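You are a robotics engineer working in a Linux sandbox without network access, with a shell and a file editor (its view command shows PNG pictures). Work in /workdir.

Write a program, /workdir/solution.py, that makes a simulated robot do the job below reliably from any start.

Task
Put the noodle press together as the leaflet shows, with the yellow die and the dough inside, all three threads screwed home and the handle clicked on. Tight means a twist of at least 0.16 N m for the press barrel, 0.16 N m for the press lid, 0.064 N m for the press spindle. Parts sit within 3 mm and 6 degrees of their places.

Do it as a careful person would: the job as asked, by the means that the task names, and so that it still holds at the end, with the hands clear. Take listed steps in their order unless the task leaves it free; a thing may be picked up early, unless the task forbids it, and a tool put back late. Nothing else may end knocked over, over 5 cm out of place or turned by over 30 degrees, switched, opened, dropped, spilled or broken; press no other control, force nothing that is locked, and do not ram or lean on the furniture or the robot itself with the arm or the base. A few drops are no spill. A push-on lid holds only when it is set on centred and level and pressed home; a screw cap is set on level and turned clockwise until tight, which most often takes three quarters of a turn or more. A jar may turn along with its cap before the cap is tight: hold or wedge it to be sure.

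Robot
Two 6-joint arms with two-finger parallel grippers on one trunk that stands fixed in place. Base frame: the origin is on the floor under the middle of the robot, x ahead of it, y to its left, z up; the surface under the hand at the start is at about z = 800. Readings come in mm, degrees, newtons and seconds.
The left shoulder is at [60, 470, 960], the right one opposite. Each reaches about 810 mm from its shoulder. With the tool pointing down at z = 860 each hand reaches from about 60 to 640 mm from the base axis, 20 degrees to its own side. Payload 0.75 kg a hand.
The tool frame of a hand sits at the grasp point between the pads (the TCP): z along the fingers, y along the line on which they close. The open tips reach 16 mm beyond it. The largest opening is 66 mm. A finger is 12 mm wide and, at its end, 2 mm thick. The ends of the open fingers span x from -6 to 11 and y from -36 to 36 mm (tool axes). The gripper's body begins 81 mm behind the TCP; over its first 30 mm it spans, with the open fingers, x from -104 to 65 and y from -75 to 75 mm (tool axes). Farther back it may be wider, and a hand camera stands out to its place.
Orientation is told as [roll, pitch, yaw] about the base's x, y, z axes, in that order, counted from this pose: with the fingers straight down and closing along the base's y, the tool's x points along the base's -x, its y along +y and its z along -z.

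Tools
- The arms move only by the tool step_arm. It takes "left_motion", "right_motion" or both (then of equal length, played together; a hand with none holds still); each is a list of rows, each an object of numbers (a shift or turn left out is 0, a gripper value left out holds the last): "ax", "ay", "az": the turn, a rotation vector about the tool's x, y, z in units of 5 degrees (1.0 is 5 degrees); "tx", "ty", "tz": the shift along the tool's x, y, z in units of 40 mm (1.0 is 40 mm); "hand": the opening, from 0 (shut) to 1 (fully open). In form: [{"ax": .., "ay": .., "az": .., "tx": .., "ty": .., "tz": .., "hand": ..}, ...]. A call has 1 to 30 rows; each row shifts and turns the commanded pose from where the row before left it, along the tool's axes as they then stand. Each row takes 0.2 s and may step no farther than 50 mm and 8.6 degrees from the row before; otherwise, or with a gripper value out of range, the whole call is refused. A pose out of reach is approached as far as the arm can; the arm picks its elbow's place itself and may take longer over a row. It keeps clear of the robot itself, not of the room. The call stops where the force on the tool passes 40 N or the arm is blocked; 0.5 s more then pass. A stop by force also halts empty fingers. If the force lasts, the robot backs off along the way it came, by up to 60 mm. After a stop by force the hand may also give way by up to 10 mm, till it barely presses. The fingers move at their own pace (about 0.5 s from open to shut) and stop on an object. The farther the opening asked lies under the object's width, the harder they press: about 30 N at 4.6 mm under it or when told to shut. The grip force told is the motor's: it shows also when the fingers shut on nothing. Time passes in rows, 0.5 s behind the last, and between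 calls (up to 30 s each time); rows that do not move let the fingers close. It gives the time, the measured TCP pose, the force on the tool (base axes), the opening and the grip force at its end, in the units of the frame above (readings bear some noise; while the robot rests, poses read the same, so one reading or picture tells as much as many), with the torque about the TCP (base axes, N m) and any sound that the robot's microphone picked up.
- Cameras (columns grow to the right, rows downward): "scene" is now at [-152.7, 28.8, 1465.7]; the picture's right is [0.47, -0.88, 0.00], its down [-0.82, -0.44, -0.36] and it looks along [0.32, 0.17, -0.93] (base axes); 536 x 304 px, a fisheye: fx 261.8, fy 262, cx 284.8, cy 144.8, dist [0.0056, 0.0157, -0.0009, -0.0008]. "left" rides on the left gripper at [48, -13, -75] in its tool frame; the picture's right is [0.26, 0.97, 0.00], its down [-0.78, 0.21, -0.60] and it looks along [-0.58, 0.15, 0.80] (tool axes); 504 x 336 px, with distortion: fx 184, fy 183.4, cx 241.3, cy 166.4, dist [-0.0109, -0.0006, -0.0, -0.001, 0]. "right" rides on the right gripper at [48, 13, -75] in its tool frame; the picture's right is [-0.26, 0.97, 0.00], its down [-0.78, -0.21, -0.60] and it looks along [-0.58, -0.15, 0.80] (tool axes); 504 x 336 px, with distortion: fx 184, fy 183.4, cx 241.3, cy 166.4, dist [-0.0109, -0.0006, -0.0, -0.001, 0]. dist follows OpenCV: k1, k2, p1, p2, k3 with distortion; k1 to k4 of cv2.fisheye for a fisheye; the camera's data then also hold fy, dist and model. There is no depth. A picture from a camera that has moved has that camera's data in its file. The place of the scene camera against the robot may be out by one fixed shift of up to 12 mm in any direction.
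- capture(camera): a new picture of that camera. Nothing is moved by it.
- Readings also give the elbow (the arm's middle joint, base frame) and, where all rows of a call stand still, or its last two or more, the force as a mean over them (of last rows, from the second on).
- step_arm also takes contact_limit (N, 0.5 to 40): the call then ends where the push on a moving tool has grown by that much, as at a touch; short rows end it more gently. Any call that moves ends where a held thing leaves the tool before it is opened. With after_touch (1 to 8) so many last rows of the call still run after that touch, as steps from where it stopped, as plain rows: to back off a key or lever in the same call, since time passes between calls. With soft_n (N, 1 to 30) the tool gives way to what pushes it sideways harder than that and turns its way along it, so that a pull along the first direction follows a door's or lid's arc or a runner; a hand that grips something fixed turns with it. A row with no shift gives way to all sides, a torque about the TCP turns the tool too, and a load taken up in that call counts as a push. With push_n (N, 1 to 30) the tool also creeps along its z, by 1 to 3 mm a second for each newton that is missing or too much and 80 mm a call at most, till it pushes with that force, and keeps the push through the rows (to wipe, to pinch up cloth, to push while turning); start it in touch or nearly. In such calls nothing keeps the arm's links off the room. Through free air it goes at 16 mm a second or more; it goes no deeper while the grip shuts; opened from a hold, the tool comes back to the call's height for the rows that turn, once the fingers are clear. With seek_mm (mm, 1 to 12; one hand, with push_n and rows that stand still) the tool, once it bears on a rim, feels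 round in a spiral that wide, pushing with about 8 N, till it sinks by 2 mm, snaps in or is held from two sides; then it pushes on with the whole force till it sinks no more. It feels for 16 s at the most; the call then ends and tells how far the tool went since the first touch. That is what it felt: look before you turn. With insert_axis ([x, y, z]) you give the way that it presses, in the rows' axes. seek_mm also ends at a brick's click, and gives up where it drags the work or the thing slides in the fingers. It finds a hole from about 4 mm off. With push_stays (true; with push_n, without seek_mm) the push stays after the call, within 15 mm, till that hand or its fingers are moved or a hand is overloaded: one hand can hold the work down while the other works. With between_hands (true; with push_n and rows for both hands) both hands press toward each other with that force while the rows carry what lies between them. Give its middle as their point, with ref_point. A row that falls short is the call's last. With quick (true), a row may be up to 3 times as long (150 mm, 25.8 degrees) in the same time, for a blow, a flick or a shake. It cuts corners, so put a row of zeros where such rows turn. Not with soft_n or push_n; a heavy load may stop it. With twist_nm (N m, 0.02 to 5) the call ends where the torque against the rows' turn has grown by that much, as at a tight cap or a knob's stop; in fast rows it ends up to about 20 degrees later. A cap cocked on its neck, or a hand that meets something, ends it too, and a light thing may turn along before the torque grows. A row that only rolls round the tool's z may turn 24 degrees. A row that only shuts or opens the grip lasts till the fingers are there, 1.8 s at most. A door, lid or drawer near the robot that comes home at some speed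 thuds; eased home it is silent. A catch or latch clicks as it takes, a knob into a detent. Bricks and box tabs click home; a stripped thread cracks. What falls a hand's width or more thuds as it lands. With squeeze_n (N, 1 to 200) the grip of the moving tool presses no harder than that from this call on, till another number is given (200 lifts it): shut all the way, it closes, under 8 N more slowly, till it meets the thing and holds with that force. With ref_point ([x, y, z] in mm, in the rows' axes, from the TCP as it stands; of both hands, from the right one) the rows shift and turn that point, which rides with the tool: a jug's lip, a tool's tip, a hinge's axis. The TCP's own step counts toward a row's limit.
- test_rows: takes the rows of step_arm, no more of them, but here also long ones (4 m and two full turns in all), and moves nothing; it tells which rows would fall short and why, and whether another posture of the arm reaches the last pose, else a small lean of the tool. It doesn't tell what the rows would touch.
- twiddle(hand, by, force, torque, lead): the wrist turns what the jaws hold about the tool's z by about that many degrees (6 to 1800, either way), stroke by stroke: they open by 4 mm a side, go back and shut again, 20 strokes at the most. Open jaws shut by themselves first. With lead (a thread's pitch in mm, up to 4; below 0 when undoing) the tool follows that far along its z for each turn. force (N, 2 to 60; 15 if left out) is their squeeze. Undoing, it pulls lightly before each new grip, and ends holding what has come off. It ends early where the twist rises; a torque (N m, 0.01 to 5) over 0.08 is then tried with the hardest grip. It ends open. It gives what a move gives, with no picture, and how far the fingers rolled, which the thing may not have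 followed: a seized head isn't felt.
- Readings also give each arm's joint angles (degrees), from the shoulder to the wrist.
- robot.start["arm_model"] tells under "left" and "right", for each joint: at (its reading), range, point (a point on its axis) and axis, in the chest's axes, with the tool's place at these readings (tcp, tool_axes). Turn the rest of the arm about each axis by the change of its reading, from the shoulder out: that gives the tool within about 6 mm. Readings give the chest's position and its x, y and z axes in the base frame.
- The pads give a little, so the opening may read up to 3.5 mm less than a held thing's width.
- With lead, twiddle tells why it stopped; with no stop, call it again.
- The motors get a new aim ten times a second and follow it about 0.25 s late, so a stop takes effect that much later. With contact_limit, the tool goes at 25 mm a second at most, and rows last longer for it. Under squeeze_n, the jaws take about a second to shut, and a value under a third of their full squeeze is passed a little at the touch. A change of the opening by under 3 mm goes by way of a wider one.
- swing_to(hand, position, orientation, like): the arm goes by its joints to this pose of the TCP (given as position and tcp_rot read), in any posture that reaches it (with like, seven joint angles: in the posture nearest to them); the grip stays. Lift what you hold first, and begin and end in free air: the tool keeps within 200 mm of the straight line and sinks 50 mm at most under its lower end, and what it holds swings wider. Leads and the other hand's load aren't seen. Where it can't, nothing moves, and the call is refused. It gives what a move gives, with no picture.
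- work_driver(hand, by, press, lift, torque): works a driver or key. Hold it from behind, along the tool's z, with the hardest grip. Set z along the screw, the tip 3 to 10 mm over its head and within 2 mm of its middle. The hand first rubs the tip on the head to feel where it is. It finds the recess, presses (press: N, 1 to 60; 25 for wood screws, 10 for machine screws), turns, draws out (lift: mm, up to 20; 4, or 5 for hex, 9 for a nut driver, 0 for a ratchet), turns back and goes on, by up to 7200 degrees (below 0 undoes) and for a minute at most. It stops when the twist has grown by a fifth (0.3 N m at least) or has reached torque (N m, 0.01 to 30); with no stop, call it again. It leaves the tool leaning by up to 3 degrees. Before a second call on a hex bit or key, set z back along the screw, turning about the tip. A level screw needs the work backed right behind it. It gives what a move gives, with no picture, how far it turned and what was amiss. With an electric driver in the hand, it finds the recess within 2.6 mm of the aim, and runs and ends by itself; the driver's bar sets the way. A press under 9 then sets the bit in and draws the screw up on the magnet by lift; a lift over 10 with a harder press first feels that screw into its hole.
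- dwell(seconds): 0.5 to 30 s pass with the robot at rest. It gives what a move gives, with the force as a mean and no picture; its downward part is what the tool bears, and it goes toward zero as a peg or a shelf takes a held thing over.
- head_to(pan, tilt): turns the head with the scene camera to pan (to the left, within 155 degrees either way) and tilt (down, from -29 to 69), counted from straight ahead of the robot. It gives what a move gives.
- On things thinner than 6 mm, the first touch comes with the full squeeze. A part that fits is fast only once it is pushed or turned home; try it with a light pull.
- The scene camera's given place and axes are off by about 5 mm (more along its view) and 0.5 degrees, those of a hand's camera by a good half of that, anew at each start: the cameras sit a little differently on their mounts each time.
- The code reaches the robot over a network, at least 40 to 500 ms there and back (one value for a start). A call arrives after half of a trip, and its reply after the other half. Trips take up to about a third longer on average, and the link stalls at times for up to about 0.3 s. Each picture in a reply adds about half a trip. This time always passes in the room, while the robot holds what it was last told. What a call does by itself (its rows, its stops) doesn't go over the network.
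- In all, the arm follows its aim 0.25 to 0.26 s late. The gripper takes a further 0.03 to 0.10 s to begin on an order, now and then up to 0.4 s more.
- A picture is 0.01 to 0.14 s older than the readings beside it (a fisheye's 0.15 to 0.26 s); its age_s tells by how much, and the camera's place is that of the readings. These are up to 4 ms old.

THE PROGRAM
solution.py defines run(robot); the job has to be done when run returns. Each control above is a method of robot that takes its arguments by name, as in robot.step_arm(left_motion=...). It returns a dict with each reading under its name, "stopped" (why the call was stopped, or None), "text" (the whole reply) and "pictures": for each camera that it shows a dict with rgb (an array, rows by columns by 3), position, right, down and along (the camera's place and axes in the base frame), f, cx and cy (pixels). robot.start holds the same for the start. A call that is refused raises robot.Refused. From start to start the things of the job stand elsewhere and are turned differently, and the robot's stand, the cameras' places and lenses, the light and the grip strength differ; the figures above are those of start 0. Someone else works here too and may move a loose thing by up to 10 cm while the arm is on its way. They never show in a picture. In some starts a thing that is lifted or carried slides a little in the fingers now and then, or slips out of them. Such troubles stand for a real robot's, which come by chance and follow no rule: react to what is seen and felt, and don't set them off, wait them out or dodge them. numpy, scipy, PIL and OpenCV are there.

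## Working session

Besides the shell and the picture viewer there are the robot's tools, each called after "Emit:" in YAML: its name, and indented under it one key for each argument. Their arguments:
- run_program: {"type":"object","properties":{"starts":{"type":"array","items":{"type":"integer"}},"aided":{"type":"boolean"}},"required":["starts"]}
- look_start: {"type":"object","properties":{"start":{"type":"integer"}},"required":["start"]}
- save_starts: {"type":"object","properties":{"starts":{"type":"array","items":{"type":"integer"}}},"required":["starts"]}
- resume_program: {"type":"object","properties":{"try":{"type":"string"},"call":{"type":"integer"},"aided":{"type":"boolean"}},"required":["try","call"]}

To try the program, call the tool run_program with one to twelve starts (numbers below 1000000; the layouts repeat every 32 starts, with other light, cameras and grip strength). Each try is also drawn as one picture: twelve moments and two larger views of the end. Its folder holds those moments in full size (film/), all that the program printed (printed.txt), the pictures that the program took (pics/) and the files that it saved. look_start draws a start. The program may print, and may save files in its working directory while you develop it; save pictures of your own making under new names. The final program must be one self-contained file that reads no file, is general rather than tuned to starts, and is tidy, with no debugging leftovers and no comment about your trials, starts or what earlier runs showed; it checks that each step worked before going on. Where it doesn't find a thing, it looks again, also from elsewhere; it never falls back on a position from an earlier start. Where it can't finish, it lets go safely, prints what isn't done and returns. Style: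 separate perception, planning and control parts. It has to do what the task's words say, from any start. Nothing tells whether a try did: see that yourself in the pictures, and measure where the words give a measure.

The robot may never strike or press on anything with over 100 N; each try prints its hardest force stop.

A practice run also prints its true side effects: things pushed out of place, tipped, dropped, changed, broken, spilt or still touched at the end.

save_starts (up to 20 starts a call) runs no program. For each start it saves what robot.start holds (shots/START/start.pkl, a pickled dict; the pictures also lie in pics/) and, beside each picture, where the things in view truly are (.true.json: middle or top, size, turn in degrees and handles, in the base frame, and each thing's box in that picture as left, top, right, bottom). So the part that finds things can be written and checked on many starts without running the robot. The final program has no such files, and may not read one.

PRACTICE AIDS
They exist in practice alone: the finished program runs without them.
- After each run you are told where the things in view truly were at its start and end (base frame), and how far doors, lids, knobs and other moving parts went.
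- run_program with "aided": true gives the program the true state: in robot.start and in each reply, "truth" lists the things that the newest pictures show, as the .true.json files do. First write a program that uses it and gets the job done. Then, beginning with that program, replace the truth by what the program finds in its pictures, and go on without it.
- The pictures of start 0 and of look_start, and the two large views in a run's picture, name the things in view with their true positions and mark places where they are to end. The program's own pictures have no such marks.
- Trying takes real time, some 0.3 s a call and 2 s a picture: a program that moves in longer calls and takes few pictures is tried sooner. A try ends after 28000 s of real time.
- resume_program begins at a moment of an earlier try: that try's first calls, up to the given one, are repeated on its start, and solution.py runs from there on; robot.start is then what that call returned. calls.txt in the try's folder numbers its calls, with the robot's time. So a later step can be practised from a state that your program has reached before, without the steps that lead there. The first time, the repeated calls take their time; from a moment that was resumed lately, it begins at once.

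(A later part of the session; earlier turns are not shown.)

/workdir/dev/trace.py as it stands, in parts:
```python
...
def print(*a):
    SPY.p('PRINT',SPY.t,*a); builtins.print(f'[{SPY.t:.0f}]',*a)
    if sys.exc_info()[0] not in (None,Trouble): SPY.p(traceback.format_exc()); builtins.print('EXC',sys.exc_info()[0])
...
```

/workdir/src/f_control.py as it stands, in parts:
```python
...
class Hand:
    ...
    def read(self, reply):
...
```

Emit:
run_program:
  starts: [100,102,105,111,112,113,114,117,118,122,125,128]
  aided: true

```text
start 100: the program ran to its end; ended at 1179 s after 580 calls; force stops 0; side effects: none; picture: runs/033_start100/film.png
truly, at the start (base frame, mm): noodle press stand middle [435.0, 70.0, 841.0], turned -90.0 degrees; yellow noodle die middle [470.0, 435.0, 818.0], turned -12.0 degrees; dough log middle [421.0, 329.0, 835.0], turned 97.0 degrees; press piston middle [595.0, 97.0, 812.0], turned -45.0 degrees; press barrel middle [435.0, -44.0, 858.0], turned 0.0 degrees; press lid middle [444.0, -151.0, 825.0], turned 107.0 degrees; press spindle middle [326.0, 24.0, 846.0], turned -40.0 degrees; press handle middle [565.0, -329.0, 816.0], turned 88.0 degrees; blue noodle die middle [362.0, 266.0, 818.0], turned -97.0 degrees; white draining board middle [417.0, 334.0, 805.0], turned -97.0 degrees; green noodle die middle [382.0, 415.0, 818.0], turned -97.0 degrees; white draining board middle [425.0, -175.0, 820.0], turned -90.0 degrees; noodle press leaflet middle [640.0, 435.0, 933.0], turned -90.0 degrees; large folded baking paper sheet middle [632.0, 25.0, 800.0], its own corners [[553.0, -155.0, 800.0], [553.0, -155.0, 800.0], [552.0, 205.0, 800.0], [552.0, 205.0, 800.0]], 52% lying open
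truly, at the end (base frame, mm): noodle press stand middle [409.0, 111.0, 841.0], turned -101.0 degrees; press barrel middle [409.0, 111.0, 920.0], turned 20.0 degrees; press lid middle [409.0, 111.0, 974.0], turned 9.0 degrees; press spindle middle [409.0, 111.0, 1013.0], turned -102.0 degrees; press handle middle [409.0, 111.0, 1061.0], turned -101.0 degrees; green noodle die middle [382.0, 415.0, 818.0], turned -97.0 degrees; white draining board middle [417.0, 334.0, 805.0], turned -97.0 degrees; blue noodle die middle [362.0, 266.0, 818.0], turned -97.0 degrees; noodle press leaflet middle [640.0, 435.0, 933.0], turned -90.0 degrees; dish cloth middle [199.0, 775.0, 811.0], its own corners [[146.0, 809.0, 801.0], [131.0, 741.0, 803.0], [226.0, 664.0, 803.0], [305.0, 872.0, 801.0]], 51% lying open
truly, parts that move: kitchen scale tare button slides from 0 (shut) to 2 (open) mm: -0 at the start, -0 to -0 on the way, -0 at the end; kettle switch turns from 0 (shut) to 14 (open) degrees: 0 at the start, 0 to 0 on the way, 0 at the end; kettle lid turns from 0 (shut) to 82 (open) degrees: -0 at the start, -0 to -0 on the way, -0 at the end; left wide cupboard door turns from 0 (shut) to 108 (open) degrees: 0 at the start, 0 to 0 on the way, 0 at the end; top drawer slides from 0 (shut) to 595 (open) mm: 0 at the start, 0 to 0 on the way, 0 at the end; second drawer slides from 0 (shut) to 595 (open) mm: 0 at the start, 0 to 0 on the way, 0 at the end; carton flap turns from 0 (shut) to 170 (open) degrees: 0 at the start, 0 to 0 on the way, 0 at the end; right wide cupboard door turns from 0 (shut) to 108 (open) degrees: 0 at the start, 0 to 0 on the way, 0 at the end
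[1179] The press is put together.

start 102: the program ran to its end; ended at 1232 s after 607 calls; force stops 0; side effects: none; picture: runs/033_start102/film.png
truly, at the start (base frame, mm): noodle press stand middle [407.0, 185.0, 841.0], turned -77.0 degrees; yellow noodle die middle [462.0, 538.0, 818.0], turned 148.0 degrees; dough log middle [488.0, 376.0, 835.0], turned 27.0 degrees; press piston middle [545.0, 173.0, 812.0], turned -88.0 degrees; press barrel middle [494.0, 28.0, 860.0], turned -176.0 degrees; press lid middle [567.0, -233.0, 815.0], turned -117.0 degrees; press spindle middle [609.0, -41.0, 846.0], turned -93.0 degrees; press handle middle [352.0, -164.0, 826.0], turned -73.0 degrees; blue noodle die middle [383.0, 362.0, 818.0], turned -88.0 degrees; white draining board middle [425.0, 438.0, 805.0], turned -88.0 degrees
truly, at the end (base frame, mm): noodle press stand middle [407.0, 185.0, 841.0], turned -77.0 degrees; press barrel middle [407.0, 185.0, 920.0], turned -169.0 degrees; press lid middle [407.0, 185.0, 974.0], turned -27.0 degrees; press spindle middle [407.0, 185.0, 1013.0], turned 146.0 degrees; press handle middle [407.0, 185.0, 1061.0], turned 103.0 degrees; green noodle die middle [377.0, 512.0, 818.0], turned -88.0 degrees; blue noodle die middle [383.0, 362.0, 818.0], turned -88.0 degrees; white draining board middle [425.0, 438.0, 805.0], turned -88.0 degrees; noodle press leaflet middle [640.0, 535.0, 933.0], turned -90.0 degrees
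truly, parts that move: kettle switch turns from 0 (shut) to 14 (open) degrees: 0 at the start, 0 to 0 on the way, 0 at the end; kettle lid turns from 0 (shut) to 82 (open) degrees: -0 at the start, -0 to -0 on the way, -0 at the end; left wide cupboard door turns from 0 (shut) to 108 (open) degrees: 0 at the start, 0 to 0 on the way, 0 at the end; kitchen scale tare button slides from 0 (shut) to 2 (open) mm: -0 at the start, -0 to -0 on the way, -0 at the end; top drawer slides from 0 (shut) to 595 (open) mm: 0 at the start, 0 to 0 on the way, 0 at the end; carton flap turns from 0 (shut) to 170 (open) degrees: 0 at the start, 0 to 0 on the way, 0 at the end; second drawer slides from 0 (shut) to 595 (open) mm: 0 at the start, 0 to 0 on the way, 0 at the end; front dust tab turns from 0 (shut) to 150 (open) degrees: -0 at the start, -0 to -0 on the way, -0 at the end
[910] spindle: it binds before it is home
[1018] handle: it is no longer where it was
[1232] The press is put together.

start 105: the program ran to its end; ended at 1203 s after 577 calls; force stops 0; side effects: none; picture: runs/033_start105/film.png
truly, at the start (base frame, mm): noodle press stand middle [335.0, 120.0, 841.0], turned -90.0 degrees; yellow noodle die middle [216.0, 126.0, 808.0], turned 136.0 degrees; dough log middle [210.0, 257.0, 825.0], turned -31.0 degrees; press piston middle [374.0, 436.0, 822.0], turned -164.0 degrees; press barrel middle [380.0, -312.0, 825.0], turned -172.0 degrees; press lid middle [405.0, -160.0, 825.0], turned 171.0 degrees; press spindle middle [448.0, 47.0, 846.0], turned -133.0 degrees; press handle middle [252.0, -273.0, 812.0], turned -21.0 degrees; white draining board middle [329.0, -137.0, 820.0], turned -88.0 degrees; blue noodle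 die middle [284.0, 280.0, 818.0], turned -86.0 degrees; white draining board middle [324.0, 357.0, 805.0], turned -86.0 degrees; green noodle die middle [274.0, 429.0, 818.0], turned -86.0 degrees; noodle press leaflet middle [540.0, 485.0, 933.0], turned -90.0 degrees; large folded baking paper sheet middle [532.0, 75.0, 800.0], its own corners [[453.0, -105.0, 800.0], [453.0, -105.0, 800.0], [452.0, 255.0, 800.0], [452.0, 255.0, 800.0]], 52% lying open; kettle switch middle [653.0, 282.0, 838.0], turned to 0.0 degrees (shut 0.0, open 14.0); kettle lid middle [751.0, 334.0, 1015.0], turned to -0.0 degrees (shut 0.0, open 82.0)
truly, at the end (base frame, mm): noodle press stand middle [334.0, 120.0, 841.0], turned -91.0 degrees; press barrel middle [334.0, 120.0, 920.0], turned 93.0 degrees; press lid middle [334.0, 120.0, 974.0], turned -154.0 degrees; press spindle middle [334.0, 120.0, 1013.0], turned -178.0 degrees; press handle middle [334.0, 120.0, 1061.0], turned 133.0 degrees; green noodle die middle [274.0, 429.0, 818.0], turned -86.0 degrees; white draining board middle [324.0, 357.0, 805.0], turned -86.0 degrees; blue noodle die middle [284.0, 280.0, 818.0], turned -86.0 degrees; noodle press leaflet middle [540.0, 485.0, 933.0], turned -90.0 degrees
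truly, parts that move: kettle switch turns from 0 (shut) to 14 (open) degrees: 0 at the start, 0 to 0 on the way, 0 at the end; kettle lid turns from 0 (shut) to 82 (open) degrees: -0 at the start, -0 to -0 on the way, -0 at the end; kitchen scale tare button slides from 0 (shut) to 2 (open) mm: -0 at the start, -0 to -0 on the way, -0 at the end; right wide cupboard door turns from 0 (shut) to 108 (open) degrees: 0 at the start, 0 to 0 on the way, 0 at the end; carton flap turns from 0 (shut) to 170 (open) degrees: 0 at the start, 0 to 0 on the way, 0 at the end
[282] barrel: it is not between the fingers
[1203] The press is put together.

start 111: the program ran to its end; ended at 1058 s after 494 calls; force stops 0; side effects: none; picture: runs/033_start111/film.png
truly, at the start (base frame, mm): noodle press stand middle [368.0, 117.0, 841.0], turned -86.0 degrees; yellow noodle die middle [360.0, 373.0, 818.0], turned 0.0 degrees; dough log middle [441.0, 399.0, 835.0], turned 81.0 degrees; press piston middle [522.0, 110.0, 812.0], turned 52.0 degrees; press barrel middle [374.0, -215.0, 860.0], turned -84.0 degrees; press lid middle [499.0, -75.0, 816.0], turned 76.0 degrees; press spindle middle [494.0, -163.0, 846.0], turned -143.0 degrees; press handle middle [293.0, -165.0, 826.0], turned -79.0 degrees; blue noodle die middle [330.0, 289.0, 818.0], turned -86.0 degrees; white draining board middle [360.0, -121.0, 820.0], turned -91.0 degrees; white draining board middle [369.0, 367.0, 805.0], turned -86.0 degrees; green noodle die middle [319.0, 439.0, 818.0], turned -86.0 degrees; large folded baking paper sheet middle [582.0, 75.0, 800.0], its own corners [[503.0, -105.0, 800.0], [503.0, -105.0, 800.0], [502.0, 255.0, 800.0], [502.0, 255.0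, 800.0]], 52% lying open; noodle press leaflet middle [590.0, 485.0, 933.0], turned -90.0 degrees; kettle switch middle [703.0, 283.0, 838.0], turned to 0.0 degrees (shut 0.0, open 14.0)
truly, at the end (base frame, mm): noodle press stand middle [368.0, 118.0, 841.0], turned -87.0 degrees; press barrel middle [368.0, 118.0, 920.0], turned -123.0 degrees; press lid middle [368.0, 118.0, 974.0], turned 38.0 degrees; press spindle middle [368.0, 118.0, 1013.0], turned 176.0 degrees; press handle middle [368.0, 118.0, 1061.0], turned -87.0 degrees; green noodle die middle [319.0, 439.0, 818.0], turned -86.0 degrees; white draining board middle [369.0, 367.0, 805.0], turned -86.0 degrees; blue noodle die middle [330.0, 289.0, 818.0], turned -86.0 degrees; noodle press leaflet middle [590.0, 485.0, 933.0], turned -90.0 degrees
truly, parts that move: kettle switch turns from 0 (shut) to 14 (open) degrees: 0 at the start, 0 to 0 on the way, 0 at the end; kitchen scale tare button slides from 0 (shut) to 2 (open) mm: -0 at the start, -0 to -0 on the way, -0 at the end; kettle lid turns from 0 (shut) to 82 (open) degrees: -0 at the start, -0 to -0 on the way, -0 at the end; left wide cupboard door turns from 0 (shut) to 108 (open) degrees: 0 at the start, 0 to 0 on the way, 0 at the end; top drawer slides from 0 (shut) to 595 (open) mm: 0 at the start, 0 to 0 on the way, 0 at the end; second drawer slides from 0 (shut) to 595 (open) mm: 0 at the start, 0 to 0 on the way, 0 at the end
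[549] lid: the arm was stopped on its way
[567] lid: it cannot be set on the way it is held
[1058] The press is put together.

start 112: the program ran to its end; ended at 895 s after 432 calls; force stops 0; side effects: noodle spindle is still touched; picture: runs/033_start112/film.png
truly, at the start (base frame, mm): noodle press stand middle [361.0, 156.0, 841.0], turned -82.0 degrees; yellow noodle die middle [218.0, 306.0, 813.0], turned -88.0 degrees; dough log middle [384.0, 273.0, 829.0], turned 171.0 degrees; press piston middle [338.0, 412.0, 822.0], turned -79.0 degrees; press barrel middle [360.0, -160.0, 860.0], turned 131.0 degrees; press lid middle [270.0, -135.0, 825.0], turned -28.0 degrees; press spindle middle [232.0, 123.0, 846.0], turned -146.0 degrees; press handle middle [466.0, -212.0, 816.0], turned 80.0 degrees; white draining board middle [321.0, -84.0, 820.0], turned -90.0 degrees; noodle press leaflet middle [540.0, 535.0, 933.0], turned -90.0 degrees; white draining board middle [325.0, 415.0, 805.0], turned -90.0 degrees; blue noodle die middle [280.0, 340.0, 818.0], turned -90.0 degrees; kettle lid middle [751.0, 385.0, 1015.0], turned to -0.0 degrees (shut 0.0, open 82.0); green noodle die middle [280.0, 490.0, 818.0], turned -90.0 degrees; kettle middle [750.0, 357.0, 914.0], turned -90.0 degrees; large folded baking paper sheet middle [532.0, 125.0, 800.0], its own corners [[453.0, -55.0, 800.0], [453.0, -55.0, 800.0], [452.0, 305.0, 800.0], [452.0, 305.0, 800.0]], 52% lying open
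truly, at the end (base frame, mm): noodle press stand middle [361.0, 156.0, 841.0], turned -82.0 degrees; press piston middle [360.0, 156.0, 954.0], turned -30.0 degrees; press barrel middle [361.0, 156.0, 920.0], turned -145.0 degrees; press lid middle [278.0, 127.0, 815.0], turned 106.0 degrees; press spindle middle [193.0, 128.0, 832.0], turned -129.0 degrees; press handle middle [466.0, -212.0, 816.0], turned 80.0 degrees; green noodle die middle [280.0, 490.0, 818.0], turned -90.0 degrees; white draining board middle [325.0, 415.0, 805.0], turned -90.0 degrees; blue noodle die middle [280.0, 340.0, 818.0], turned -90.0 degrees; noodle press leaflet middle [540.0, 535.0, 933.0], turned -90.0 degrees
truly, parts that move: kettle lid turns from 0 (shut) to 82 (open) degrees: -0 at the start, -0 to -0 on the way, -0 at the end; kitchen scale tare button slides from 0 (shut) to 2 (open) mm: -0 at the start, -0 to -0 on the way, -0 at the end; kettle switch turns from 0 (shut) to 14 (open) degrees: 0 at the start, 0 to 0 on the way, 0 at the end
[553] lid: it is not between the fingers
[567] lid: it is not between the fingers
[580] lid: it is not between the fingers
[593] lid: it does not sit right on the press
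[688] lid: the fingers did not close on it as they should
[736] lid: the fingers did not close on it as they should
[784] lid: the fingers did not close on it as they should
[835] lid: the fingers did not close on it as they should
[883] lid: the fingers did not close on it as they should
[895] Not done: lid, spindle, handle

start 113: the program ran to its end; ended at 1009 s after 496 calls; force stops 0; side effects: none; picture: runs/033_start113/film.png
truly, at the start (base frame, mm): noodle press stand middle [358.0, 49.0, 841.0], turned 0.0 degrees; yellow noodle die middle [321.0, 498.0, 808.0], turned -138.0 degrees; dough log middle [259.0, 327.0, 835.0], turned 126.0 degrees; press piston middle [325.0, 191.0, 818.0], turned 61.0 degrees; press barrel middle [570.0, -7.0, 850.0], turned 25.0 degrees; press lid middle [361.0, -132.0, 825.0], turned -65.0 degrees; press spindle middle [350.0, -260.0, 856.0], turned -98.0 degrees; press handle middle [307.0, -349.0, 816.0], turned -19.0 degrees; white draining board middle [317.0, -170.0, 820.0], turned -91.0 degrees; blue noodle die middle [261.0, 250.0, 818.0], turned -93.0 degrees; white draining board middle [310.0, 323.0, 805.0], turned -93.0 degrees; large folded baking paper sheet middle [532.0, 25.0, 800.0], its own corners [[453.0, -155.0, 800.0], [453.0, -155.0, 800.0], [452.0, 205.0, 800.0], [452.0, 205.0, 800.0]], 52% lying open; green noodle die middle [269.0, 400.0, 818.0], turned -93.0 degrees; noodle press leaflet middle [526.0, 454.0, 933.0], turned -91.0 degrees; unwrapped baking paper roll middle [665.0, -215.0, 825.0], turned 0.0 degrees; kitchen scale tare button middle [677.0, -109.0, 819.0], slid to -0.0 (shut 0.0, open 2.0)
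truly, at the end (base frame, mm): noodle press stand middle [278.0, 53.0, 841.0], turned 2.0 degrees; press barrel middle [278.0, 53.0, 920.0], turned -44.0 degrees; press lid middle [278.0, 53.0, 974.0], turned -66.0 degrees; press spindle middle [278.0, 53.0, 1013.0], turned 36.0 degrees; press handle middle [278.0, 53.0, 1061.0], turned -133.0 degrees; green noodle die middle [269.0, 400.0, 818.0], turned -93.0 degrees; noodle press leaflet middle [526.0, 454.0, 933.0], turned -91.0 degrees; white draining board middle [310.0, 323.0, 805.0], turned -93.0 degrees; blue noodle die middle [261.0, 250.0, 818.0], turned -93.0 degrees; white draining board middle [317.0, -170.0, 820.0], turned -91.0 degrees
truly, parts that move: kitchen scale tare button slides from 0 (shut) to 2 (open) mm: -0 at the start, -0 to -0 on the way, -0 at the end; kettle switch turns from 0 (shut) to 14 (open) degrees: 0 at the start, 0 to 0 on the way, 0 at the end; kettle lid turns from 0 (shut) to 82 (open) degrees: -0 at the start, -0 to -0 on the way, -0 at the end
[1009] The press is put together.

start 114: the program ran to its end; ended at 1067 s after 513 calls; force stops 0; side effects: none; picture: runs/033_start114/film.png
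truly, at the start (base frame, mm): noodle press stand middle [335.0, 70.0, 841.0], turned -90.0 degrees; yellow noodle die middle [348.0, 337.0, 818.0], turned -100.0 degrees; dough log middle [350.0, 427.0, 835.0], turned -90.0 degrees; press piston middle [347.0, 236.0, 822.0], turned 67.0 degrees; press barrel middle [309.0, -366.0, 826.0], turned 177.0 degrees; press lid middle [343.0, -85.0, 825.0], turned 127.0 degrees; press spindle middle [227.0, -95.0, 856.0], turned -48.0 degrees; press handle middle [433.0, -216.0, 816.0], turned 104.0 degrees; white draining board middle [309.0, -181.0, 820.0], turned -92.0 degrees; blue noodle die middle [263.0, 271.0, 818.0], turned -90.0 degrees; large folded baking paper sheet middle [532.0, 25.0, 800.0], its own corners [[453.0, -155.0, 800.0], [453.0, -155.0, 800.0], [452.0, 205.0, 800.0], [452.0, 205.0, 800.0]], 52% lying open; white draining board middle [308.0, 346.0, 805.0], turned -90.0 degrees; green noodle die middle [263.0, 421.0, 818.0], turned -90.0 degrees
truly, at the end (base frame, mm): noodle press stand middle [334.0, 69.0, 841.0], turned -91.0 degrees; press barrel middle [334.0, 69.0, 920.0], turned 102.0 degrees; press lid middle [334.0, 69.0, 974.0], turned 142.0 degrees; press spindle middle [334.0, 69.0, 1013.0], turned 20.0 degrees; press handle middle [334.0, 69.0, 1061.0], turned -91.0 degrees; green noodle die middle [263.0, 421.0, 818.0], turned -90.0 degrees; noodle press leaflet middle [519.0, 429.0, 933.0], turned -89.0 degrees; white draining board middle [308.0, 346.0, 805.0], turned -90.0 degrees; blue noodle die middle [263.0, 271.0, 818.0], turned -90.0 degrees; white draining board middle [309.0, -181.0, 820.0], turned -92.0 degrees
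truly, parts that move: kitchen scale tare button slides from 0 (shut) to 2 (open) mm: -0 at the start, -0 to -0 on the way, -0 at the end; kettle switch turns from 0 (shut) to 14 (open) degrees: 0 at the start, 0 to 0 on the way, 0 at the end; kettle lid turns from 0 (shut) to 82 (open) degrees: -0 at the start, -0 to -0 on the way, -0 at the end; carton flap turns from 0 (shut) to 170 (open) degrees: 0 at the start, 0 to 0 on the way, 0 at the end
[214] barrel: it slipped out of the fingers
[1067] The press is put together.

start 117: the program ran to its end; ended at 948 s after 478 calls; force stops 0; side effects: none; picture: runs/033_start117/film.png
truly, at the start (base frame, mm): noodle press stand middle [312.0, 109.0, 841.0], turned -83.0 degrees; yellow noodle die middle [387.0, 409.0, 818.0], turned -68.0 degrees; dough log middle [382.0, 547.0, 820.0], turned -176.0 degrees; press piston middle [215.0, 267.0, 817.0], turned -129.0 degrees; press barrel middle [490.0, 84.0, 850.0], turned -169.0 degrees; press lid middle [382.0, -61.0, 825.0], turned 108.0 degrees; press spindle middle [216.0, -193.0, 846.0], turned 143.0 degrees; press handle middle [360.0, -292.0, 816.0], turned 152.0 degrees; white draining board middle [322.0, 380.0, 805.0], turned -86.0 degrees; blue noodle die middle [282.0, 302.0, 818.0], turned -86.0 degrees; white draining board middle [335.0, -123.0, 820.0], turned -91.0 degrees; noodle press leaflet middle [540.0, 485.0, 933.0], turned -90.0 degrees; green noodle die middle [272.0, 452.0, 818.0], turned -86.0 degrees; large folded baking paper sheet middle [532.0, 75.0, 800.0], its own corners [[453.0, -105.0, 800.0], [453.0, -105.0, 800.0], [452.0, 255.0, 800.0], [452.0, 255.0, 800.0]], 52% lying open; kettle switch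 middle [653.0, 282.0, 838.0], turned to 0.0 degrees (shut 0.0, open 14.0); kettle lid middle [751.0, 334.0, 1015.0], turned to -0.0 degrees (shut 0.0, open 82.0)
truly, at the end (base frame, mm): noodle press stand middle [312.0, 109.0, 841.0], turned -83.0 degrees; press barrel middle [312.0, 109.0, 920.0], turned -179.0 degrees; press lid middle [312.0, 109.0, 974.0], turned 120.0 degrees; press spindle middle [312.0, 109.0, 1013.0], turned 89.0 degrees; press handle middle [312.0, 109.0, 1061.0], turned -83.0 degrees; green noodle die middle [272.0, 452.0, 818.0], turned -86.0 degrees; white draining board middle [322.0, 380.0, 805.0], turned -86.0 degrees; blue noodle die middle [282.0, 302.0, 818.0], turned -86.0 degrees; noodle press leaflet middle [540.0, 485.0, 933.0], turned -90.0 degrees
truly, parts that move: kettle switch turns from 0 (shut) to 14 (open) degrees: 0 at the start, 0 to 0 on the way, 0 at the end; kettle lid turns from 0 (shut) to 82 (open) degrees: -0 at the start, -0 to -0 on the way, -0 at the end; kitchen scale tare button slides from 0 (shut) to 2 (open) mm: -0 at the start, -0 to -0 on the way, -0 at the end; carton flap turns from 0 (shut) to 170 (open) degrees: 0 at the start, 0 to 0 on the way, 0 at the end
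[948] The press is put together.

start 118: the program ran to its end; ended at 1096 s after 518 calls; force stops 0; side effects: none; picture: runs/033_start118/film.png
truly, at the start (base frame, mm): noodle press stand middle [340.0, 56.0, 841.0], turned -91.0 degrees; yellow noodle die middle [395.0, 197.0, 813.0], turned 10.0 degrees; dough log middle [391.0, 291.0, 835.0], turned -174.0 degrees; press piston middle [503.0, 59.0, 812.0], turned 137.0 degrees; press barrel middle [374.0, -114.0, 860.0], turned -156.0 degrees; press lid middle [389.0, -209.0, 825.0], turned 53.0 degrees; press spindle middle [539.0, 19.0, 811.0], turned 163.0 degrees; press handle middle [276.0, -261.0, 826.0], turned 51.0 degrees; white draining board middle [363.0, -190.0, 820.0], turned -89.0 degrees; blue noodle die middle [331.0, 249.0, 818.0], turned -90.0 degrees; white draining board middle [376.0, 324.0, 805.0], turned -90.0 degrees; green noodle die middle [331.0, 399.0, 818.0], turned -90.0 degrees; large folded baking paper sheet middle [583.0, 26.0, 800.0], its own corners [[505.0, -155.0, 800.0], [505.0, -155.0, 800.0], [500.0, 205.0, 800.0], [500.0, 205.0, 800.0]], 52% lying open; noodle press leaflet middle [590.0, 435.0, 933.0], turned -90.0 degrees
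truly, at the end (base frame, mm): noodle press stand middle [340.0, 56.0, 841.0], turned -91.0 degrees; press barrel middle [340.0, 56.0, 920.0], turned -121.0 degrees; press lid middle [340.0, 56.0, 974.0], turned -126.0 degrees; press spindle middle [340.0, 56.0, 1013.0], turned -152.0 degrees; press handle middle [340.0, 56.0, 1061.0], turned -91.0 degrees; green noodle die middle [331.0, 399.0, 818.0], turned -90.0 degrees; white draining board middle [376.0, 324.0, 805.0], turned -90.0 degrees; blue noodle die middle [331.0, 249.0, 818.0], turned -90.0 degrees; noodle press leaflet middle [590.0, 435.0, 933.0], turned -90.0 degrees; white draining board middle [363.0, -190.0, 820.0], turned -89.0 degrees
truly, parts that move: kettle switch turns from 0 (shut) to 14 (open) degrees: 0 at the start, 0 to 0 on the way, 0 at the end; kitchen scale tare button slides from 0 (shut) to 2 (open) mm: -0 at the start, -0 to -0 on the way, -0 at the end; kettle lid turns from 0 (shut) to 82 (open) degrees: -0 at the start, -0 to -0 on the way, -0 at the end; top drawer slides from 0 (shut) to 595 (open) mm: 0 at the start, 0 to 0 on the way, 0 at the end; right wide cupboard door turns from 0 (shut) to 108 (open) degrees: 0 at the start, 0 to 0 on the way, 0 at the end; second drawer slides from 0 (shut) to 595 (open) mm: 0 at the start, 0 to 0 on the way, 0 at the end
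[1096] The press is put together.

start 122: the program ran to its end; ended at 971 s after 501 calls; force stops 0; side effects: none; picture: runs/033_start122/film.png
truly, at the start (base frame, mm): noodle press stand middle [335.0, 120.0, 841.0], turned -90.0 degrees; yellow noodle die middle [237.0, 358.0, 818.0], turned 151.0 degrees; dough log middle [216.0, 146.0, 825.0], turned -152.0 degrees; press piston middle [473.0, 98.0, 812.0], turned 111.0 degrees; press barrel middle [508.0, 223.0, 850.0], turned -166.0 degrees; press lid middle [263.0, -49.0, 823.0], turned -136.0 degrees; press spindle middle [566.0, 121.0, 811.0], turned -23.0 degrees; press handle middle [252.0, -205.0, 826.0], turned -96.0 degrees; white draining board middle [341.0, -159.0, 820.0], turned -97.0 degrees; blue noodle die middle [280.0, 290.0, 818.0], turned -90.0 degrees; large folded baking paper sheet middle [533.0, 75.0, 800.0], its own corners [[454.0, -105.0, 800.0], [454.0, -105.0, 800.0], [452.0, 255.0, 800.0], [452.0, 255.0, 800.0]], 52% lying open; white draining board middle [325.0, 365.0, 805.0], turned -90.0 degrees; green noodle die middle [280.0, 440.0, 818.0], turned -90.0 degrees
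truly, at the end (base frame, mm): noodle press stand middle [335.0, 120.0, 841.0], turned -90.0 degrees; press barrel middle [335.0, 120.0, 920.0], turned 1.0 degrees; press lid middle [335.0, 120.0, 974.0], turned -143.0 degrees; press spindle middle [335.0, 120.0, 1013.0], turned -120.0 degrees; press handle middle [335.0, 120.0, 1061.0], turned 90.0 degrees; green noodle die middle [280.0, 440.0, 818.0], turned -90.0 degrees; white draining board middle [325.0, 365.0, 805.0], turned -90.0 degrees; blue noodle die middle [280.0, 290.0, 818.0], turned -90.0 degrees; noodle press leaflet middle [533.0, 503.0, 933.0], turned -90.0 degrees
truly, parts that move: kitchen scale tare button slides from 0 (shut) to 2 (open) mm: -0 at the start, -0 to -0 on the way, -0 at the end; kettle switch turns from 0 (shut) to 14 (open) degrees: 0 at the start, 0 to 0 on the way, 0 at the end; kettle lid turns from 0 (shut) to 82 (open) degrees: -0 at the start, -0 to -0 on the way, -0 at the end
[971] The press is put together.

start 125: the program ran to its end; ended at 1287 s after 596 calls; force stops 0; side effects: none; picture: runs/033_start125/film.png
truly, at the start (base frame, mm): noodle press stand middle [434.0, 107.0, 841.0], turned -90.0 degrees; yellow noodle die middle [488.0, 235.0, 814.0], turned -109.0 degrees; dough log middle [343.0, 369.0, 835.0], turned -170.0 degrees; press piston middle [491.0, 438.0, 822.0], turned 79.0 degrees; press barrel middle [539.0, -311.0, 826.0], turned -165.0 degrees; press lid middle [409.0, -250.0, 823.0], turned -99.0 degrees; press spindle middle [318.0, 172.0, 846.0], turned 124.0 degrees; press handle middle [354.0, -112.0, 826.0], turned 68.0 degrees; white draining board middle [436.0, -125.0, 820.0], turned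 -94.0 degrees; blue noodle die middle [383.0, 287.0, 818.0], turned -92.0 degrees; white draining board middle [430.0, 361.0, 805.0], turned -92.0 degrees; green noodle die middle [387.0, 437.0, 818.0], turned -92.0 degrees
truly, at the end (base frame, mm): noodle press stand middle [400.0, 95.0, 841.0], turned -93.0 degrees; press barrel middle [400.0, 95.0, 920.0], turned 59.0 degrees; press lid middle [400.0, 95.0, 974.0], turned 169.0 degrees; press spindle middle [400.0, 95.0, 1013.0], turned 135.0 degrees; press handle middle [400.0, 95.0, 1061.0], turned 89.0 degrees; green noodle die middle [387.0, 437.0, 818.0], turned -92.0 degrees; blue noodle die middle [383.0, 287.0, 818.0], turned -92.0 degrees; white draining board middle [430.0, 361.0, 805.0], turned -92.0 degrees; noodle press leaflet middle [640.0, 485.0, 933.0], turned -90.0 degrees
truly, parts that move: kettle switch turns from 0 (shut) to 14 (open) degrees: 0 at the start, 0 to 0 on the way, 0 at the end; kettle lid turns from 0 (shut) to 82 (open) degrees: -0 at the start, -0 to -0 on the way, -0 at the end; kitchen scale tare button slides from 0 (shut) to 2 (open) mm: -0 at the start, -0 to -0 on the way, -0 at the end; top drawer slides from 0 (shut) to 595 (open) mm: 0 at the start, 0 to 0 on the way, 0 at the end; carton flap turns from 0 (shut) to 170 (open) degrees: 0 at the start, 0 to 0 on the way, 0 at the end; second drawer slides from 0 (shut) to 595 (open) mm: 0 at the start, 0 to 0 on the way, 0 at the end; left wide cupboard door turns from 0 (shut) to 108 (open) degrees: 0 at the start, 0 to 0 on the way, 0 at the end
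[594] lid: it is no longer where it was
[671] lid: the arm was stopped on its way
[737] lid: it slipped out of the fingers
[1287] The press is put together.

start 128: the program ran to its end; ended at 1141 s after 548 calls; force stops 0; side effects: none; picture: runs/033_start128/film.png
truly, at the start (base frame, mm): noodle press stand middle [346.0, 167.0, 841.0], turned -85.0 degrees; yellow noodle die middle [230.0, 424.0, 818.0], turned -53.0 degrees; dough log middle [345.0, 279.0, 821.0], turned 4.0 degrees; press piston middle [508.0, 213.0, 812.0], turned 88.0 degrees; press barrel middle [520.0, -5.0, 826.0], turned 91.0 degrees; press lid middle [230.0, 20.0, 824.0], turned -58.0 degrees; press spindle middle [232.0, 177.0, 846.0], turned -171.0 degrees; press handle middle [256.0, -151.0, 826.0], turned 32.0 degrees; white draining board middle [332.0, -68.0, 820.0], turned -91.0 degrees; blue noodle die middle [269.0, 348.0, 818.0], turned -88.0 degrees; white draining board middle [311.0, 424.0, 805.0], turned -88.0 degrees; green noodle die middle [263.0, 497.0, 818.0], turned -88.0 degrees; noodle press leaflet middle [533.0, 526.0, 933.0], turned -92.0 degrees; large folded baking paper sheet middle [531.0, 124.0, 800.0], its own corners [[449.0, -55.0, 800.0], [449.0, -55.0, 800.0], [453.0, 305.0, 800.0], [453.0, 305.0, 800.0]], 51% lying open; kettle lid middle [751.0, 384.0, 1015.0], turned to -0.0 degrees (shut 0.0, open 82.0); kettle switch middle [654.0, 332.0, 838.0], turned to 0.0 degrees (shut 0.0, open 14.0)
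truly, at the end (base frame, mm): noodle press stand middle [346.0, 167.0, 841.0], turned -85.0 degrees; press barrel middle [346.0, 167.0, 920.0], turned 143.0 degrees; press lid middle [346.0, 167.0, 974.0], turned 87.0 degrees; press spindle middle [346.0, 167.0, 1013.0], turned -89.0 degrees; press handle middle [346.0, 167.0, 1061.0], turned -86.0 degrees; green noodle die middle [263.0, 497.0, 818.0], turned -88.0 degrees; white draining board middle [311.0, 424.0, 805.0], turned -88.0 degrees; blue noodle die middle [266.0, 345.0, 818.0], turned -87.0 degrees; noodle press leaflet middle [533.0, 526.0, 933.0], turned -92.0 degrees
truly, parts that move: kettle lid turns from 0 (shut) to 82 (open) degrees: -0 at the start, -0 to -0 on the way, -0 at the end; kettle switch turns from 0 (shut) to 14 (open) degrees: 0 at the start, 0 to 0 on the way, 0 at the end; kitchen scale tare button slides from 0 (shut) to 2 (open) mm: -0 at the start, -0 to -0 on the way, -0 at the end
[558] dough: it is no longer where it was
[1141] The press is put together.
```

```bash
cd /workdir; sed -n '/> set_on lid/,/PRINT 593/p' runs/033_start112/log.txt | cut -c1-210 | sed -n '12,100p'
```

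```text
find_press s0.84 sh0.49 d[ 0.5  0.1 -0.3  0.1  0.2  0. ] at[360.  152.7] y-82.9 T[361 156 841] t0 y-82 z0 
sight rel[  2.7   0.3 177.6] t1.2 
lowest_level 167 
  #249 508.2 step {'left_mo': 1} [360.4, 156.4, 1015.8] [-2.9, 30.0, -115.8] F [0.1, -1.0, -0.5] T [-0.12, -0.01, -0.05] o 23.5 33.3  
  #250 509.0 step {'left_mo': 1} [358.5, 155.7, 1015.4] [-3.3, 30.0, -116.3] F [2.9, -5.6, -0.5] T [0.01, -0.08, -0.06] o 23.5 32.4  
  #251 510.9 step {'left_mo': 5, 'contact': 4} [357.1, 155.6, 1008.2] [-2.9, 30.0, -115.6] F [0.0, -0.4, 3.3] T [-0.13, -0.12, -0.02] o 23.2 32.9 stopped in row 4 (left hand): the force on the tool changed by a
  #252 511.7 step {'left_mo': 1} [356.8, 155.6, 1007.7] [-2.5, 30.1, -115.8] F [-0.5, -3.2, 13.5] T [0.19, -0.02, 0.1] o 23.2 33.2  
  #253 512.5 step {'left_mo': 1} [356.7, 155.6, 1007.8] [-2.5, 30.1, -115.8] F [-1.0, 0.5, 6.6] T [0.0, -0.13, -0.03] o 23.2 33.2  
bears True z1007.0 
lower 166.5 (to 161) miss[-1.1 -0.3] touch[359.  153.5 998. ] 
  #254 capture left 69
refit_held lid s0.83 sh0.69 d[-0.4  0.2  0.2  0.2  0.8  0. ] [358.4 151.8 982.2] t1 T[358 155 985] t1 y133 z169 
find_press s0.83 sh0.51 d[ 0.3 -0.1 -0.2  0.1  0.3  0. ] at[360.1 152.4] y-82.9 T[361 156 841] t0 y-82 z0 
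sight rel[ -0.1  -1.3 166.6] t1.2 
> release 
  #255 514.3 step {'left_mo': 1} [355.5, 155.4, 1004.7] [-3.5, 30.2, -116.5] F [-2.3, 3.1, -0.9] T [-0.07, -0.09, -0.01] o 32.2 0.0  
  #256 515.9 step {'left_mo': 5} [346.8, 135.4, 1044.5] [-3.4, 29.8, -116.6] F [-1.9, 5.7, -1.7] T [-0.1, -0.03, -0.07] o 32.2 0.0  
  #257 capture left 70
find_press s0.88 sh0.42 d[ 0.4  0.1  0.   0.3  0.2 -0. ] at[360.1 152.4] y-82.9 T[361 156 841] t0 y-82 z0 
find_on_press lid s0.80 sh0.90 [ -0.5  -1.  166.8] t5.8 T[357 154 985] t5 y133 z166 
> screw lid t=515.9 cpu=110
  #258 517.7 step {'left_mo': 1} [346.7, 135.3, 1044.3] [-3.6, 29.9, -116.6] F [-2.9, 4.2, -3.0] T [-0.11, -0.02, -0.07] o 44.4 0.1  
  #259 524.6 step {'left_mo': 29} [430.6, 159.5, 1072.3] [1.7, 0.4, 79.3] F [0.7, -1.7, -1.2] T [0.05, 0.01, 0.03] o 44.4 0.1  
  #260 capture left 71
find_press s0.82 sh0.61 d[ 0.   0.4  0.5 -1.   0.  -0.1] at[360.3 152.3] y-82.9 T[361 156 841] t0 y-82 z0 
  #261 527.5 step {'left_mo': 8} [362.8, 158.4, 1053.0] [1.6, 0.6, 79.9] F [4.7, -3.7, 1.7] T [0.02, -0.02, -0.02] o 44.4 0.1  
  #262 capture left 72
find_press s0.78 sh0.33 d[-2.1 -0.7  1.6 -0.2 -1.4  0.5] at[360.5 152.4] y-83.0 T[361 156 841] t0 y-82 z0 
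  #263 529.0 step {'left_mo': 2} [359.0, 162.0, 1042.1] [1.3, 0.8, 80.1] F [3.2, -4.3, 1.6] T [0.05, 0.04, -0.05] o 44.4 0.1  
  #264 529.8 step {'left_mo': 1} [359.4, 163.1, 1031.0] [1.8, 0.5, 80.3] F [0.0, -0.6, 1.3] T [0.06, 0.06, 0.0] o 44.4 0.1  
  #265 531.4 step {'left_mo': 5, 'contact': 6} [361.9, 162.0, 1014.4] [1.7, 0.6, 80.3] F [0.3, -0.4, 0.9] T [0.12, 0.07, 0.03] o 44.4 0.0  
  #266 532.6 step {'left_mo': 2, 'contact': 6} [359.1, 163.3, 1013.7] [1.0, 1.1, 80.3] F [2.9, -3.5, 0.2] T [0.07, 0.07, 0.04] o 44.4 0.2  
  #267 534.1 step {'left_mo': 3, 'contact': 6} [358.8, 161.7, 1006.9] [1.7, 0.7, 80.4] F [-0.7, 0.7, 1.1] T [0.01, 0.04, -0.02] o 44.4 0.0  
approach True [ 0.5  0.8  0.7 -0.2 -0.1 -0. ] 
  #268 capture left 73
track lid d[-3.4 -4.1  0.5] T[357 154 985] t5 y133 z166 
  #269 535.4 step {'left_mo': 2} [357.1, 158.6, 1007.1] [1.5, 0.6, 80.4] F [-2.7, 2.6, -0.4] T [0.05, 0.06, 0.01] o 44.4 0.1  
  #270 536.2 step {'left_mo': 1} [356.4, 156.9, 1008.2] [1.3, 0.7, 80.5] F [0.4, 0.0, -1.7] T [-0.01, -0.05, -0.04] o 44.4 0.0  
  #271 537.0 step {'left_mo': 1} [356.4, 157.3, 1009.5] [1.1, 0.8, 80.5] F [3.2, -3.3, 0.4] T [-0.07, -0.04, 0.03] o 44.4 0.0  
  #272 538.5 step {'left_mo': 1} [356.4, 157.4, 1009.7] [1.1, 0.8, 80.4] F [3.4, -2.8, 0.5] T [0.0, -0.04, -0.01] o 25.3 32.6  
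  #273 539.3 step {'left_mo': 1} [356.5, 157.3, 1009.5] [0.9, 0.9, 80.4] F [-0.2, 0.2, 1.5] T [0.01, -0.02, 0.04] o 25.3 33.1  
  #274 549.2 step {'left_mo': 30, 'twist_n': 0.18} [349.9, 152.1, 1008.7] [1.0, -1.5, -171.6] F [-2.7, -1.7, 6.5] T [0.16, 0.32, 0.09] o 23.2 33.4  
  #275 550.4 step {'left_mo': 1} [354.7, 156.8, 1008.9] [0.8, -1.2, -171.8] F [-0.1, -1.1, 1.0] T [0.06, 0.1, -0.01] o 44.4 0.0  
  #276 553.2 step {'left_mo': 11} [356.8, 157.7, 1008.5] [0.6, 1.1, 78.8] F [0.3, 0.3, 1.2] T [0.06, 0.09, -0.02] o 44.4 0.0  
  #277 capture left 74
track LOST 
PRINT 553.2 lid: it is not between the fingers
> recover 
  #278 554.5 dwel {'seconds': 0.5} [356.8, 157.7, 1008.3] [0.6, 1.1, 78.9] F [-0.9, 0.1, 0.4] T [0.1, 0.03, -0.01] o 44.4 0.1  
  #279 555.6 step {'left_mo': 3} [356.9, 157.9, 1034.6] [1.0, 0.9, 79.3] F [0.3, -0.4, -2.3] T [-0.12, -0.1, 0.01] o 44.4 0.1  
  #280 556.6 step {'left_mo': 1} [356.4, 157.4, 1035.0] [1.1, 1.0, 79.3] F [0.8, -1.6, -1.6] T [-0.03, -0.04, 0.04] o 66.0 0.1  
> carry_out lid t=556.6 cpu=112
  #281 capture left 75
find_press s0.82 sh0.28 d[-0.6 -0.2  0.6 -0.3 -1.  -0. ] at[359.9 153. ] y-82.6 T[361 156 841] t0 y-82 z0 
find_on_press lid s0.32 sh0.97 [ -1.4  -0.4 155.9] t3.4 T[278 127 815] t180 y106 z0 
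> screw lid t=556.6 cpu=112
  #282 558.3 step {'left_mo': 1} [356.7, 158.1, 1035.5] [0.9, 0.9, 79.3] F [1.0, -0.3, -3.1] T [-0.1, -0.03, -0.02] o 43.9 0.1  
  #283 559.9 step {'left_mo': 4} [358.7, 159.0, 1039.4] [1.3, 0.2, 80.2] F [-2.7, 2.0, -2.3] T [-0.08, -0.03, -0.02] o 43.9 0.0  
  #284 capture left 76
find_press s0.87 sh0.33 d[-0.7  0.   0.7 -0.3 -1.  -0.1] at[359.7 152.8] y-82.6 T[361 156 841] t0 y-82 z0 
  #285 561.3 step {'left_mo': 2} [361.0, 161.3, 1030.9] [1.7, 0.7, 80.2] F [3.2, -3.6, 0.9] T [0.13, 0.05, 0.01] o 43.9 0.0  
  #286 562.1 step {'left_mo': 1} [359.9, 160.7, 1019.9] [1.6, 0.6, 79.9] F [3.7, -4.1, 0.7] T [0.04, 0.09, 0.02] o 43.9 0.0  
  #287 563.7 step {'left_mo': 5, 'contact': 6} [359.1, 160.5, 1008.7] [1.3, 0.8, 79.9] F [2.9, -2.3, 1.1] T [0.06, 0.08, 0.03] o 43.9 0.0  
  #288 565.4 step {'left_mo': 4, 'contact': 6} [359.1, 160.9, 995.9] [1.7, 0.2, 80.0] F [0.0, -0.8, 1.1] T [0.06, 0.07, 0.02] o 43.9 0.1  
  #289 566.7 step {'left_mo': 1, 'contact': 6} [360.3, 162.1, 996.6] [1.4, 0.7, 80.4] F [3.1, -3.7, 0.1] T [0.09, 0.08, 0.01] o 43.9 0.1  
approach True [-1.3 -0.5 -0.4  0.1  0.1 -0.3] 
  #290 capture left 77
track LOST 
PRINT 566.7 lid: it is not between the fingers
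> recover 
  #291 568.0 dwel {'seconds': 0.5} [360.3, 162.2, 996.9] [1.3, 0.8, 80.4] F [3.3, -4.3, 0.1] T [0.05, 0.12, 0.01] o 43.9 0.1  
  #292 569.2 step {'left_mo': 3} [360.6, 162.1, 1025.0] [1.4, 0.7, 80.3] F [0.1, 0.1, -2.1] T [-0.1, -0.07, -0.01] o 43.9 0.0  
  #293 570.2 step {'left_mo': 1} [360.6, 162.3, 1027.5] [1.2, 0.8, 80.3] F [2.4, -3.4, 1.0] T [0.04, 0.03, 0.02] o 66.0 0.0  
> carry_out lid t=570.2 cpu=113
  #294 capture left 78
find_press s0.83 sh0.33 d[-0.5  0.1  0.5 -0.1 -0.5 -0.1] at[359.6 152.8] y-82.7 T[361 156 841] t0 y-82 z0 
find_on_press lid s0.25 sh0.96 [ -2.5  -0.5 156.1] t2.0 T[278 127 815] t180 y106 z0 
> screw lid t=570.2 cpu=114
  #295 572.0 step {'left_mo': 1} [360.2, 162.4, 1028.2] [1.2, 0.8, 80.3] F [-1.4, 0.5, -1.8] T [-0.05, -0.11, 0.02] o 43.9 0.1  
  #296 573.6 step {'left_mo': 4} [359.0, 159.8, 1037.8] [1.7, 0.1, 80.2] F [-2.3, 2.7, -1.6] T [-0.13, -0.02, 0.01] o 43.9 0.1  
  #297 capture left 79
find_press s0.86 sh0.32 d[-0.9  0.2  0.3 -0.2 -0.9  0.1] at[359.6 152.9] y-82.8 T[361 156 841] t0 y-82 z0 
  #298 575.0 step {'left_mo': 2} [360.5, 160.5, 1026.3] [1.6, 0.4, 80.1] F [3.0, -3.1, 1.6] T [0.12, 0.09, -0.01] o 43.9 0.0  
  #299 575.8 step {'left_mo': 1} [359.9, 161.0, 1020.6] [1.2, 0.7, 80.2] F [4.0, -4.1, 1.2] T [0.09, 0.09, -0.01] o 43.9 0.0  
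  #300 577.8 step {'left_mo': 5, 'contact': 6} [359.3, 161.5, 1006.1] [1.3, 0.8, 79.6] F [-0.2, 0.0, 1.7] T [0.13, 0.07, 0.03] o 43.9 0.0  
  #301 579.0 step {'left_mo': 3, 'contact': 6} [360.4, 161.8, 999.5] [1.4, 0.4, 80.0] F [-0.4, 0.0, 1.5] T [0.07, 0.1, 0.01] o 43.9 0.1  
  #302 580.0 step {'left_mo': 2, 'contact': 6} [359.8, 160.7, 994.4] [1.6, 0.3, 80.2] F [-0.5, 0.2, 0.4] T [0.06, -0.01, -0.03] o 43.9 0.1  
approach True [ 0.3 -0.2  1.7 -0.2 -0.3 -0.1] 
  #303 capture left 80
```

```bash
cd /workdir; cat > dev/se.py <<'E'
import re,glob,sys,numpy as np
R={}
for f in sorted(glob.glob('/workdir/runs/03[0-9]_start*/log.txt')):
    L=[l for l in open(f).read().split('\n') if not l.startswith('  #')]
    rel=False; n=0
    for l in L:
        if l.startswith('> set_on'): n=0
        if l.startswith('lower'): n+=1
        if l.startswith('> release'): rel=True
        elif l.startswith('> '): rel=False
        m=re.match(r'find_on_press (\w+) s([\d.]+) sh[\d.]+ \[(.*?)\] t([\d.]+) T\[.*?\] t(\d+) y\S+ z(-?\d+)',l)
        if m and rel:
            p=np.array(m.group(3).split(),float); R.setdefault(m.group(1),[]).append((float(m.group(2)),np.hypot(*p[:2]),p[2],float(m.group(4)),int(m.group(5)),int(m.group(6)),n,f.split('/')[-2])); rel=False
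for k,r in R.items():
    A=np.array([x[:7] for x in r]); print(k,len(r),'score',np.percentile(A[:,0],[0,5,50]),'off',np.percentile(A[:,1],[50,95,100]).round(1),'z',np.percentile(A[:,2],[0,5,50,95,100]).round(1),'tilt',np.percentile(A[:,3],[50,90,95,100]).round(1),'truetilt',np.bincount(A[:,4].astype(int).clip(0,9)),'pokes',np.bincount(A[:,6].astype(int)))
print([ (x[3],x[4],x[5],x[7]) for x in R['lid'] if x[3]>2.5 or x[4]>1])
E
python3 dev/se.py; sed -n '/PRINT 593/,/PRINT 784/p' runs/033_start112/log.txt | grep -v capture | cut -c1-190 | grep -v "^  #.*o 66.0\|route" | head -60
```

```text
die 47 score [0.96 0.96 0.98] off [0.5 0.9 1.1] z [74.  74.3 75.3 75.8 76.2] tilt [1.3 3.9 4.4 4.6] truetilt [47] pokes [ 0 44  2  1]
barrel 47 score [0.68 0.72 0.78] off [0.6 1.3 2. ] z [70.2 76.7 78.1 79.1 80. ] tilt [0.7 1.  1.1 1.2] truetilt [46  0  0  0  0  0  0  0  0  1] pokes [ 0 46  0  0  0  1]
dough 46 score [0.34  0.365 0.565] off [0.6 1.2 1.2] z [87.7 88.1 90.  94.  96. ] tilt [2.4 3.6 3.8 5.4] truetilt [43  0  0  0  0  0  0  0  0  3] pokes [ 0 46]
piston 46 score [0.38   0.4575 0.63  ] off [0.5 1.3 1.4] z [140.5 141.2 142.4 157.2 159.9] tilt [0.8 2.6 2.9 5.5] truetilt [46] pokes [ 0 42  1  1  1  0  1]
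lid 46 score [0.6    0.6725 0.77  ] off [0.8 2.2 2.8] z [162.1 162.9 165.7 167.8 168.4] tilt [1.  1.7 2.2 5.8] truetilt [45  0  0  0  0  1] pokes [ 0 34  8  4]
spindle 44 score [0.12 0.62 0.7 ] off [0.4 1.  1.2] z [177.3 184.2 186.2 187.6 188. ] tilt [0.4 0.9 1.2 1.4] truetilt [43  0  0  0  0  0  0  0  0  1] pokes [ 0  0 36  5  0  2  1]
handle 42 score [0.34  0.641 0.755] off [1.  2.4 3.4] z [241.3 242.  243.8 245.1 245.8] tilt [1.1 3.1 4.  5.4] truetilt [42] pokes [ 0 24 10  0  3  2  3]
[(2.9, 0, 167, '032_start75'), (5.8, 5, 166, '033_start112')]
```

```bash
cd /workdir; grep -v "^  #" runs/033_start112/log.txt | sed -n '/PRINT 59[23]/,/PRINT 78/p' | cut -c1-190 | head -40;  grep -B4 "PRINT 68[78]" runs/033_start112/log.txt | cut -c1-200; grep "capture" runs/033_start112/log.txt | tail -22 | tr '\n' ' '
```

```text
PRINT 592.8 lid: it does not sit right on the press
> recover 
> carry_out lid t=596.6 cpu=117
dragging now 1.22 stay 
examine lid r60 s0.11 [359.5 152.4 967.8] t10 T[278 127 815] t180 y106 z0 cpu1.1
examine lid r110 s0.82 [279.8 121.  819.5] t150 T[278 127 815] t180 y106 z0 cpu1.2
route 3 
examine lid r60 s0.94 [276.6 123.4 816.8] t177 T[278 127 815] t180 y106 z0 cpu1.3
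direct inf none cpu1.4
relay inf none cpu4.4
find lid s0.78 [276.3 123.7 833.7] t9 T[278 127 815] t180 y106 z0 cpu2.7
__init__ edge 196.0 
examine lid r60 s0.81 [274.4 124.  832.2] t21 T[278 127 815] t180 y106 z0 cpu1.8
direct 1.13 left w26 lean15 tool-tilt6 hd23 cpu4.1
route 3 cpu1.0
refine pick n1 s0.67 sh1.00 d[-0.6  1.3  4.6  0.8  0.8  0. ] 
refine pick n3 s0.76 sh1.00 d[-0.   0.1 -3.   0.4  4.7 -0.1] 
approach True [ 0.1  0.9 -0.9 -0.5  0.  -0.3] 
PRINT 688.0 lid: the fingers did not close on it as they should
> recover 
> carry_out lid t=691.3 cpu=145
dragging now 1.22 stay 
examine lid r60 s0.73 [276.9 123.7 834. ] t9 T[278 127 815] t180 y106 z0 cpu1.3
direct 5.31 left w26 lean15 tool-tilt11 hd-18 cpu4.3
relay 5.44 left w26 lean40 tool-tilt34 hd7 cpu18.2
route 3 
refine pick n1 s0.63 sh0.99 d[-1.1 -0.5 -1.1 -0.4  2.7  0. ] 
refine pick n3 s0.69 sh1.00 d[-0.3 -0.1  0.4 -0.5  0.9 -0.1] 
approach True [-0.  -1.1  0.6  0.1  0.2 -0. ] 
PRINT 736.0 lid: the fingers did not close on it as they should
> recover 
> carry_out lid t=739.2 cpu=172
dragging now 1.22 stay 
route 3 
examine lid r60 s0.72 [277.1 123.9 834.1] t9 T[278 127 815] t180 y106 z0 cpu1.2
direct 7.30 left w26 lean30 tool-tilt23 hd101 cpu3.8
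relay 7.87 left w26 lean30 tool-tilt23 hd101 cpu16.4
refine pick n1 s0.85 sh1.00 d[ 0.8  0.   2.1  0.6 -0.1  0. ] 
refine pick n3 s0.76 sh1.00 d[-0.1  0.3 -0.4  1.3  0.6 -0. ] 
approach True [-0.4 -0.  -1.   0.   0.1 -0.1] 
  #356 685.8 step {'left_mo': 2, 'contact': 6} [267.3, 126.5, 856.2] [-0.1, 11.2, -158.4] F [0.6, 0.3, 2.5] T [0.13, 0.09, 0.0] o 43.9 0.1  
approach True [ 0.1  0.9 -0.9 -0.5  0.  -0.3] 
  #357 687.0 step {'left_mo': 1} [268.3, 127.3, 855.5] [-0.2, 11.1, -158.5] F [-0.2, 0.3, 1.5] T [0.14, -0.02, -0.02] o 0.0 25.7  
  #358 688.0 step {'left_mo': 1} [268.8, 127.6, 855.1] [-0.1, 11.3, -158.5] F [-0.3, -0.6, 2.0] T [0.09, 0.07, 0.02] o 43.7 0.0  
PRINT 688.0 lid: the fingers did not close on it as they should
  #330 capture right 90   #332 capture right 91   #334 capture right 92   #337 capture left 93   #339 capture left 94   #341 capture left 95   #343 capture left 96   #345 capture left 97   #347 capture left 98   #351 capture left 99   #363 capture left 100   #365 capture left 101   #368 capture left 102   #380 capture left 103   #382 capture left 104   #385 capture left 105   #397 capture left 106   #399 capture left 107   #403 capture left 108   #415 capture left 109   #417 capture left 110   #420 capture left 111 
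```

```bash
cd /workdir; python3 dev/sh.py 033_start112 84 85 86 97 98 99 100 101 102 z=70
```

```text
(no output)
```

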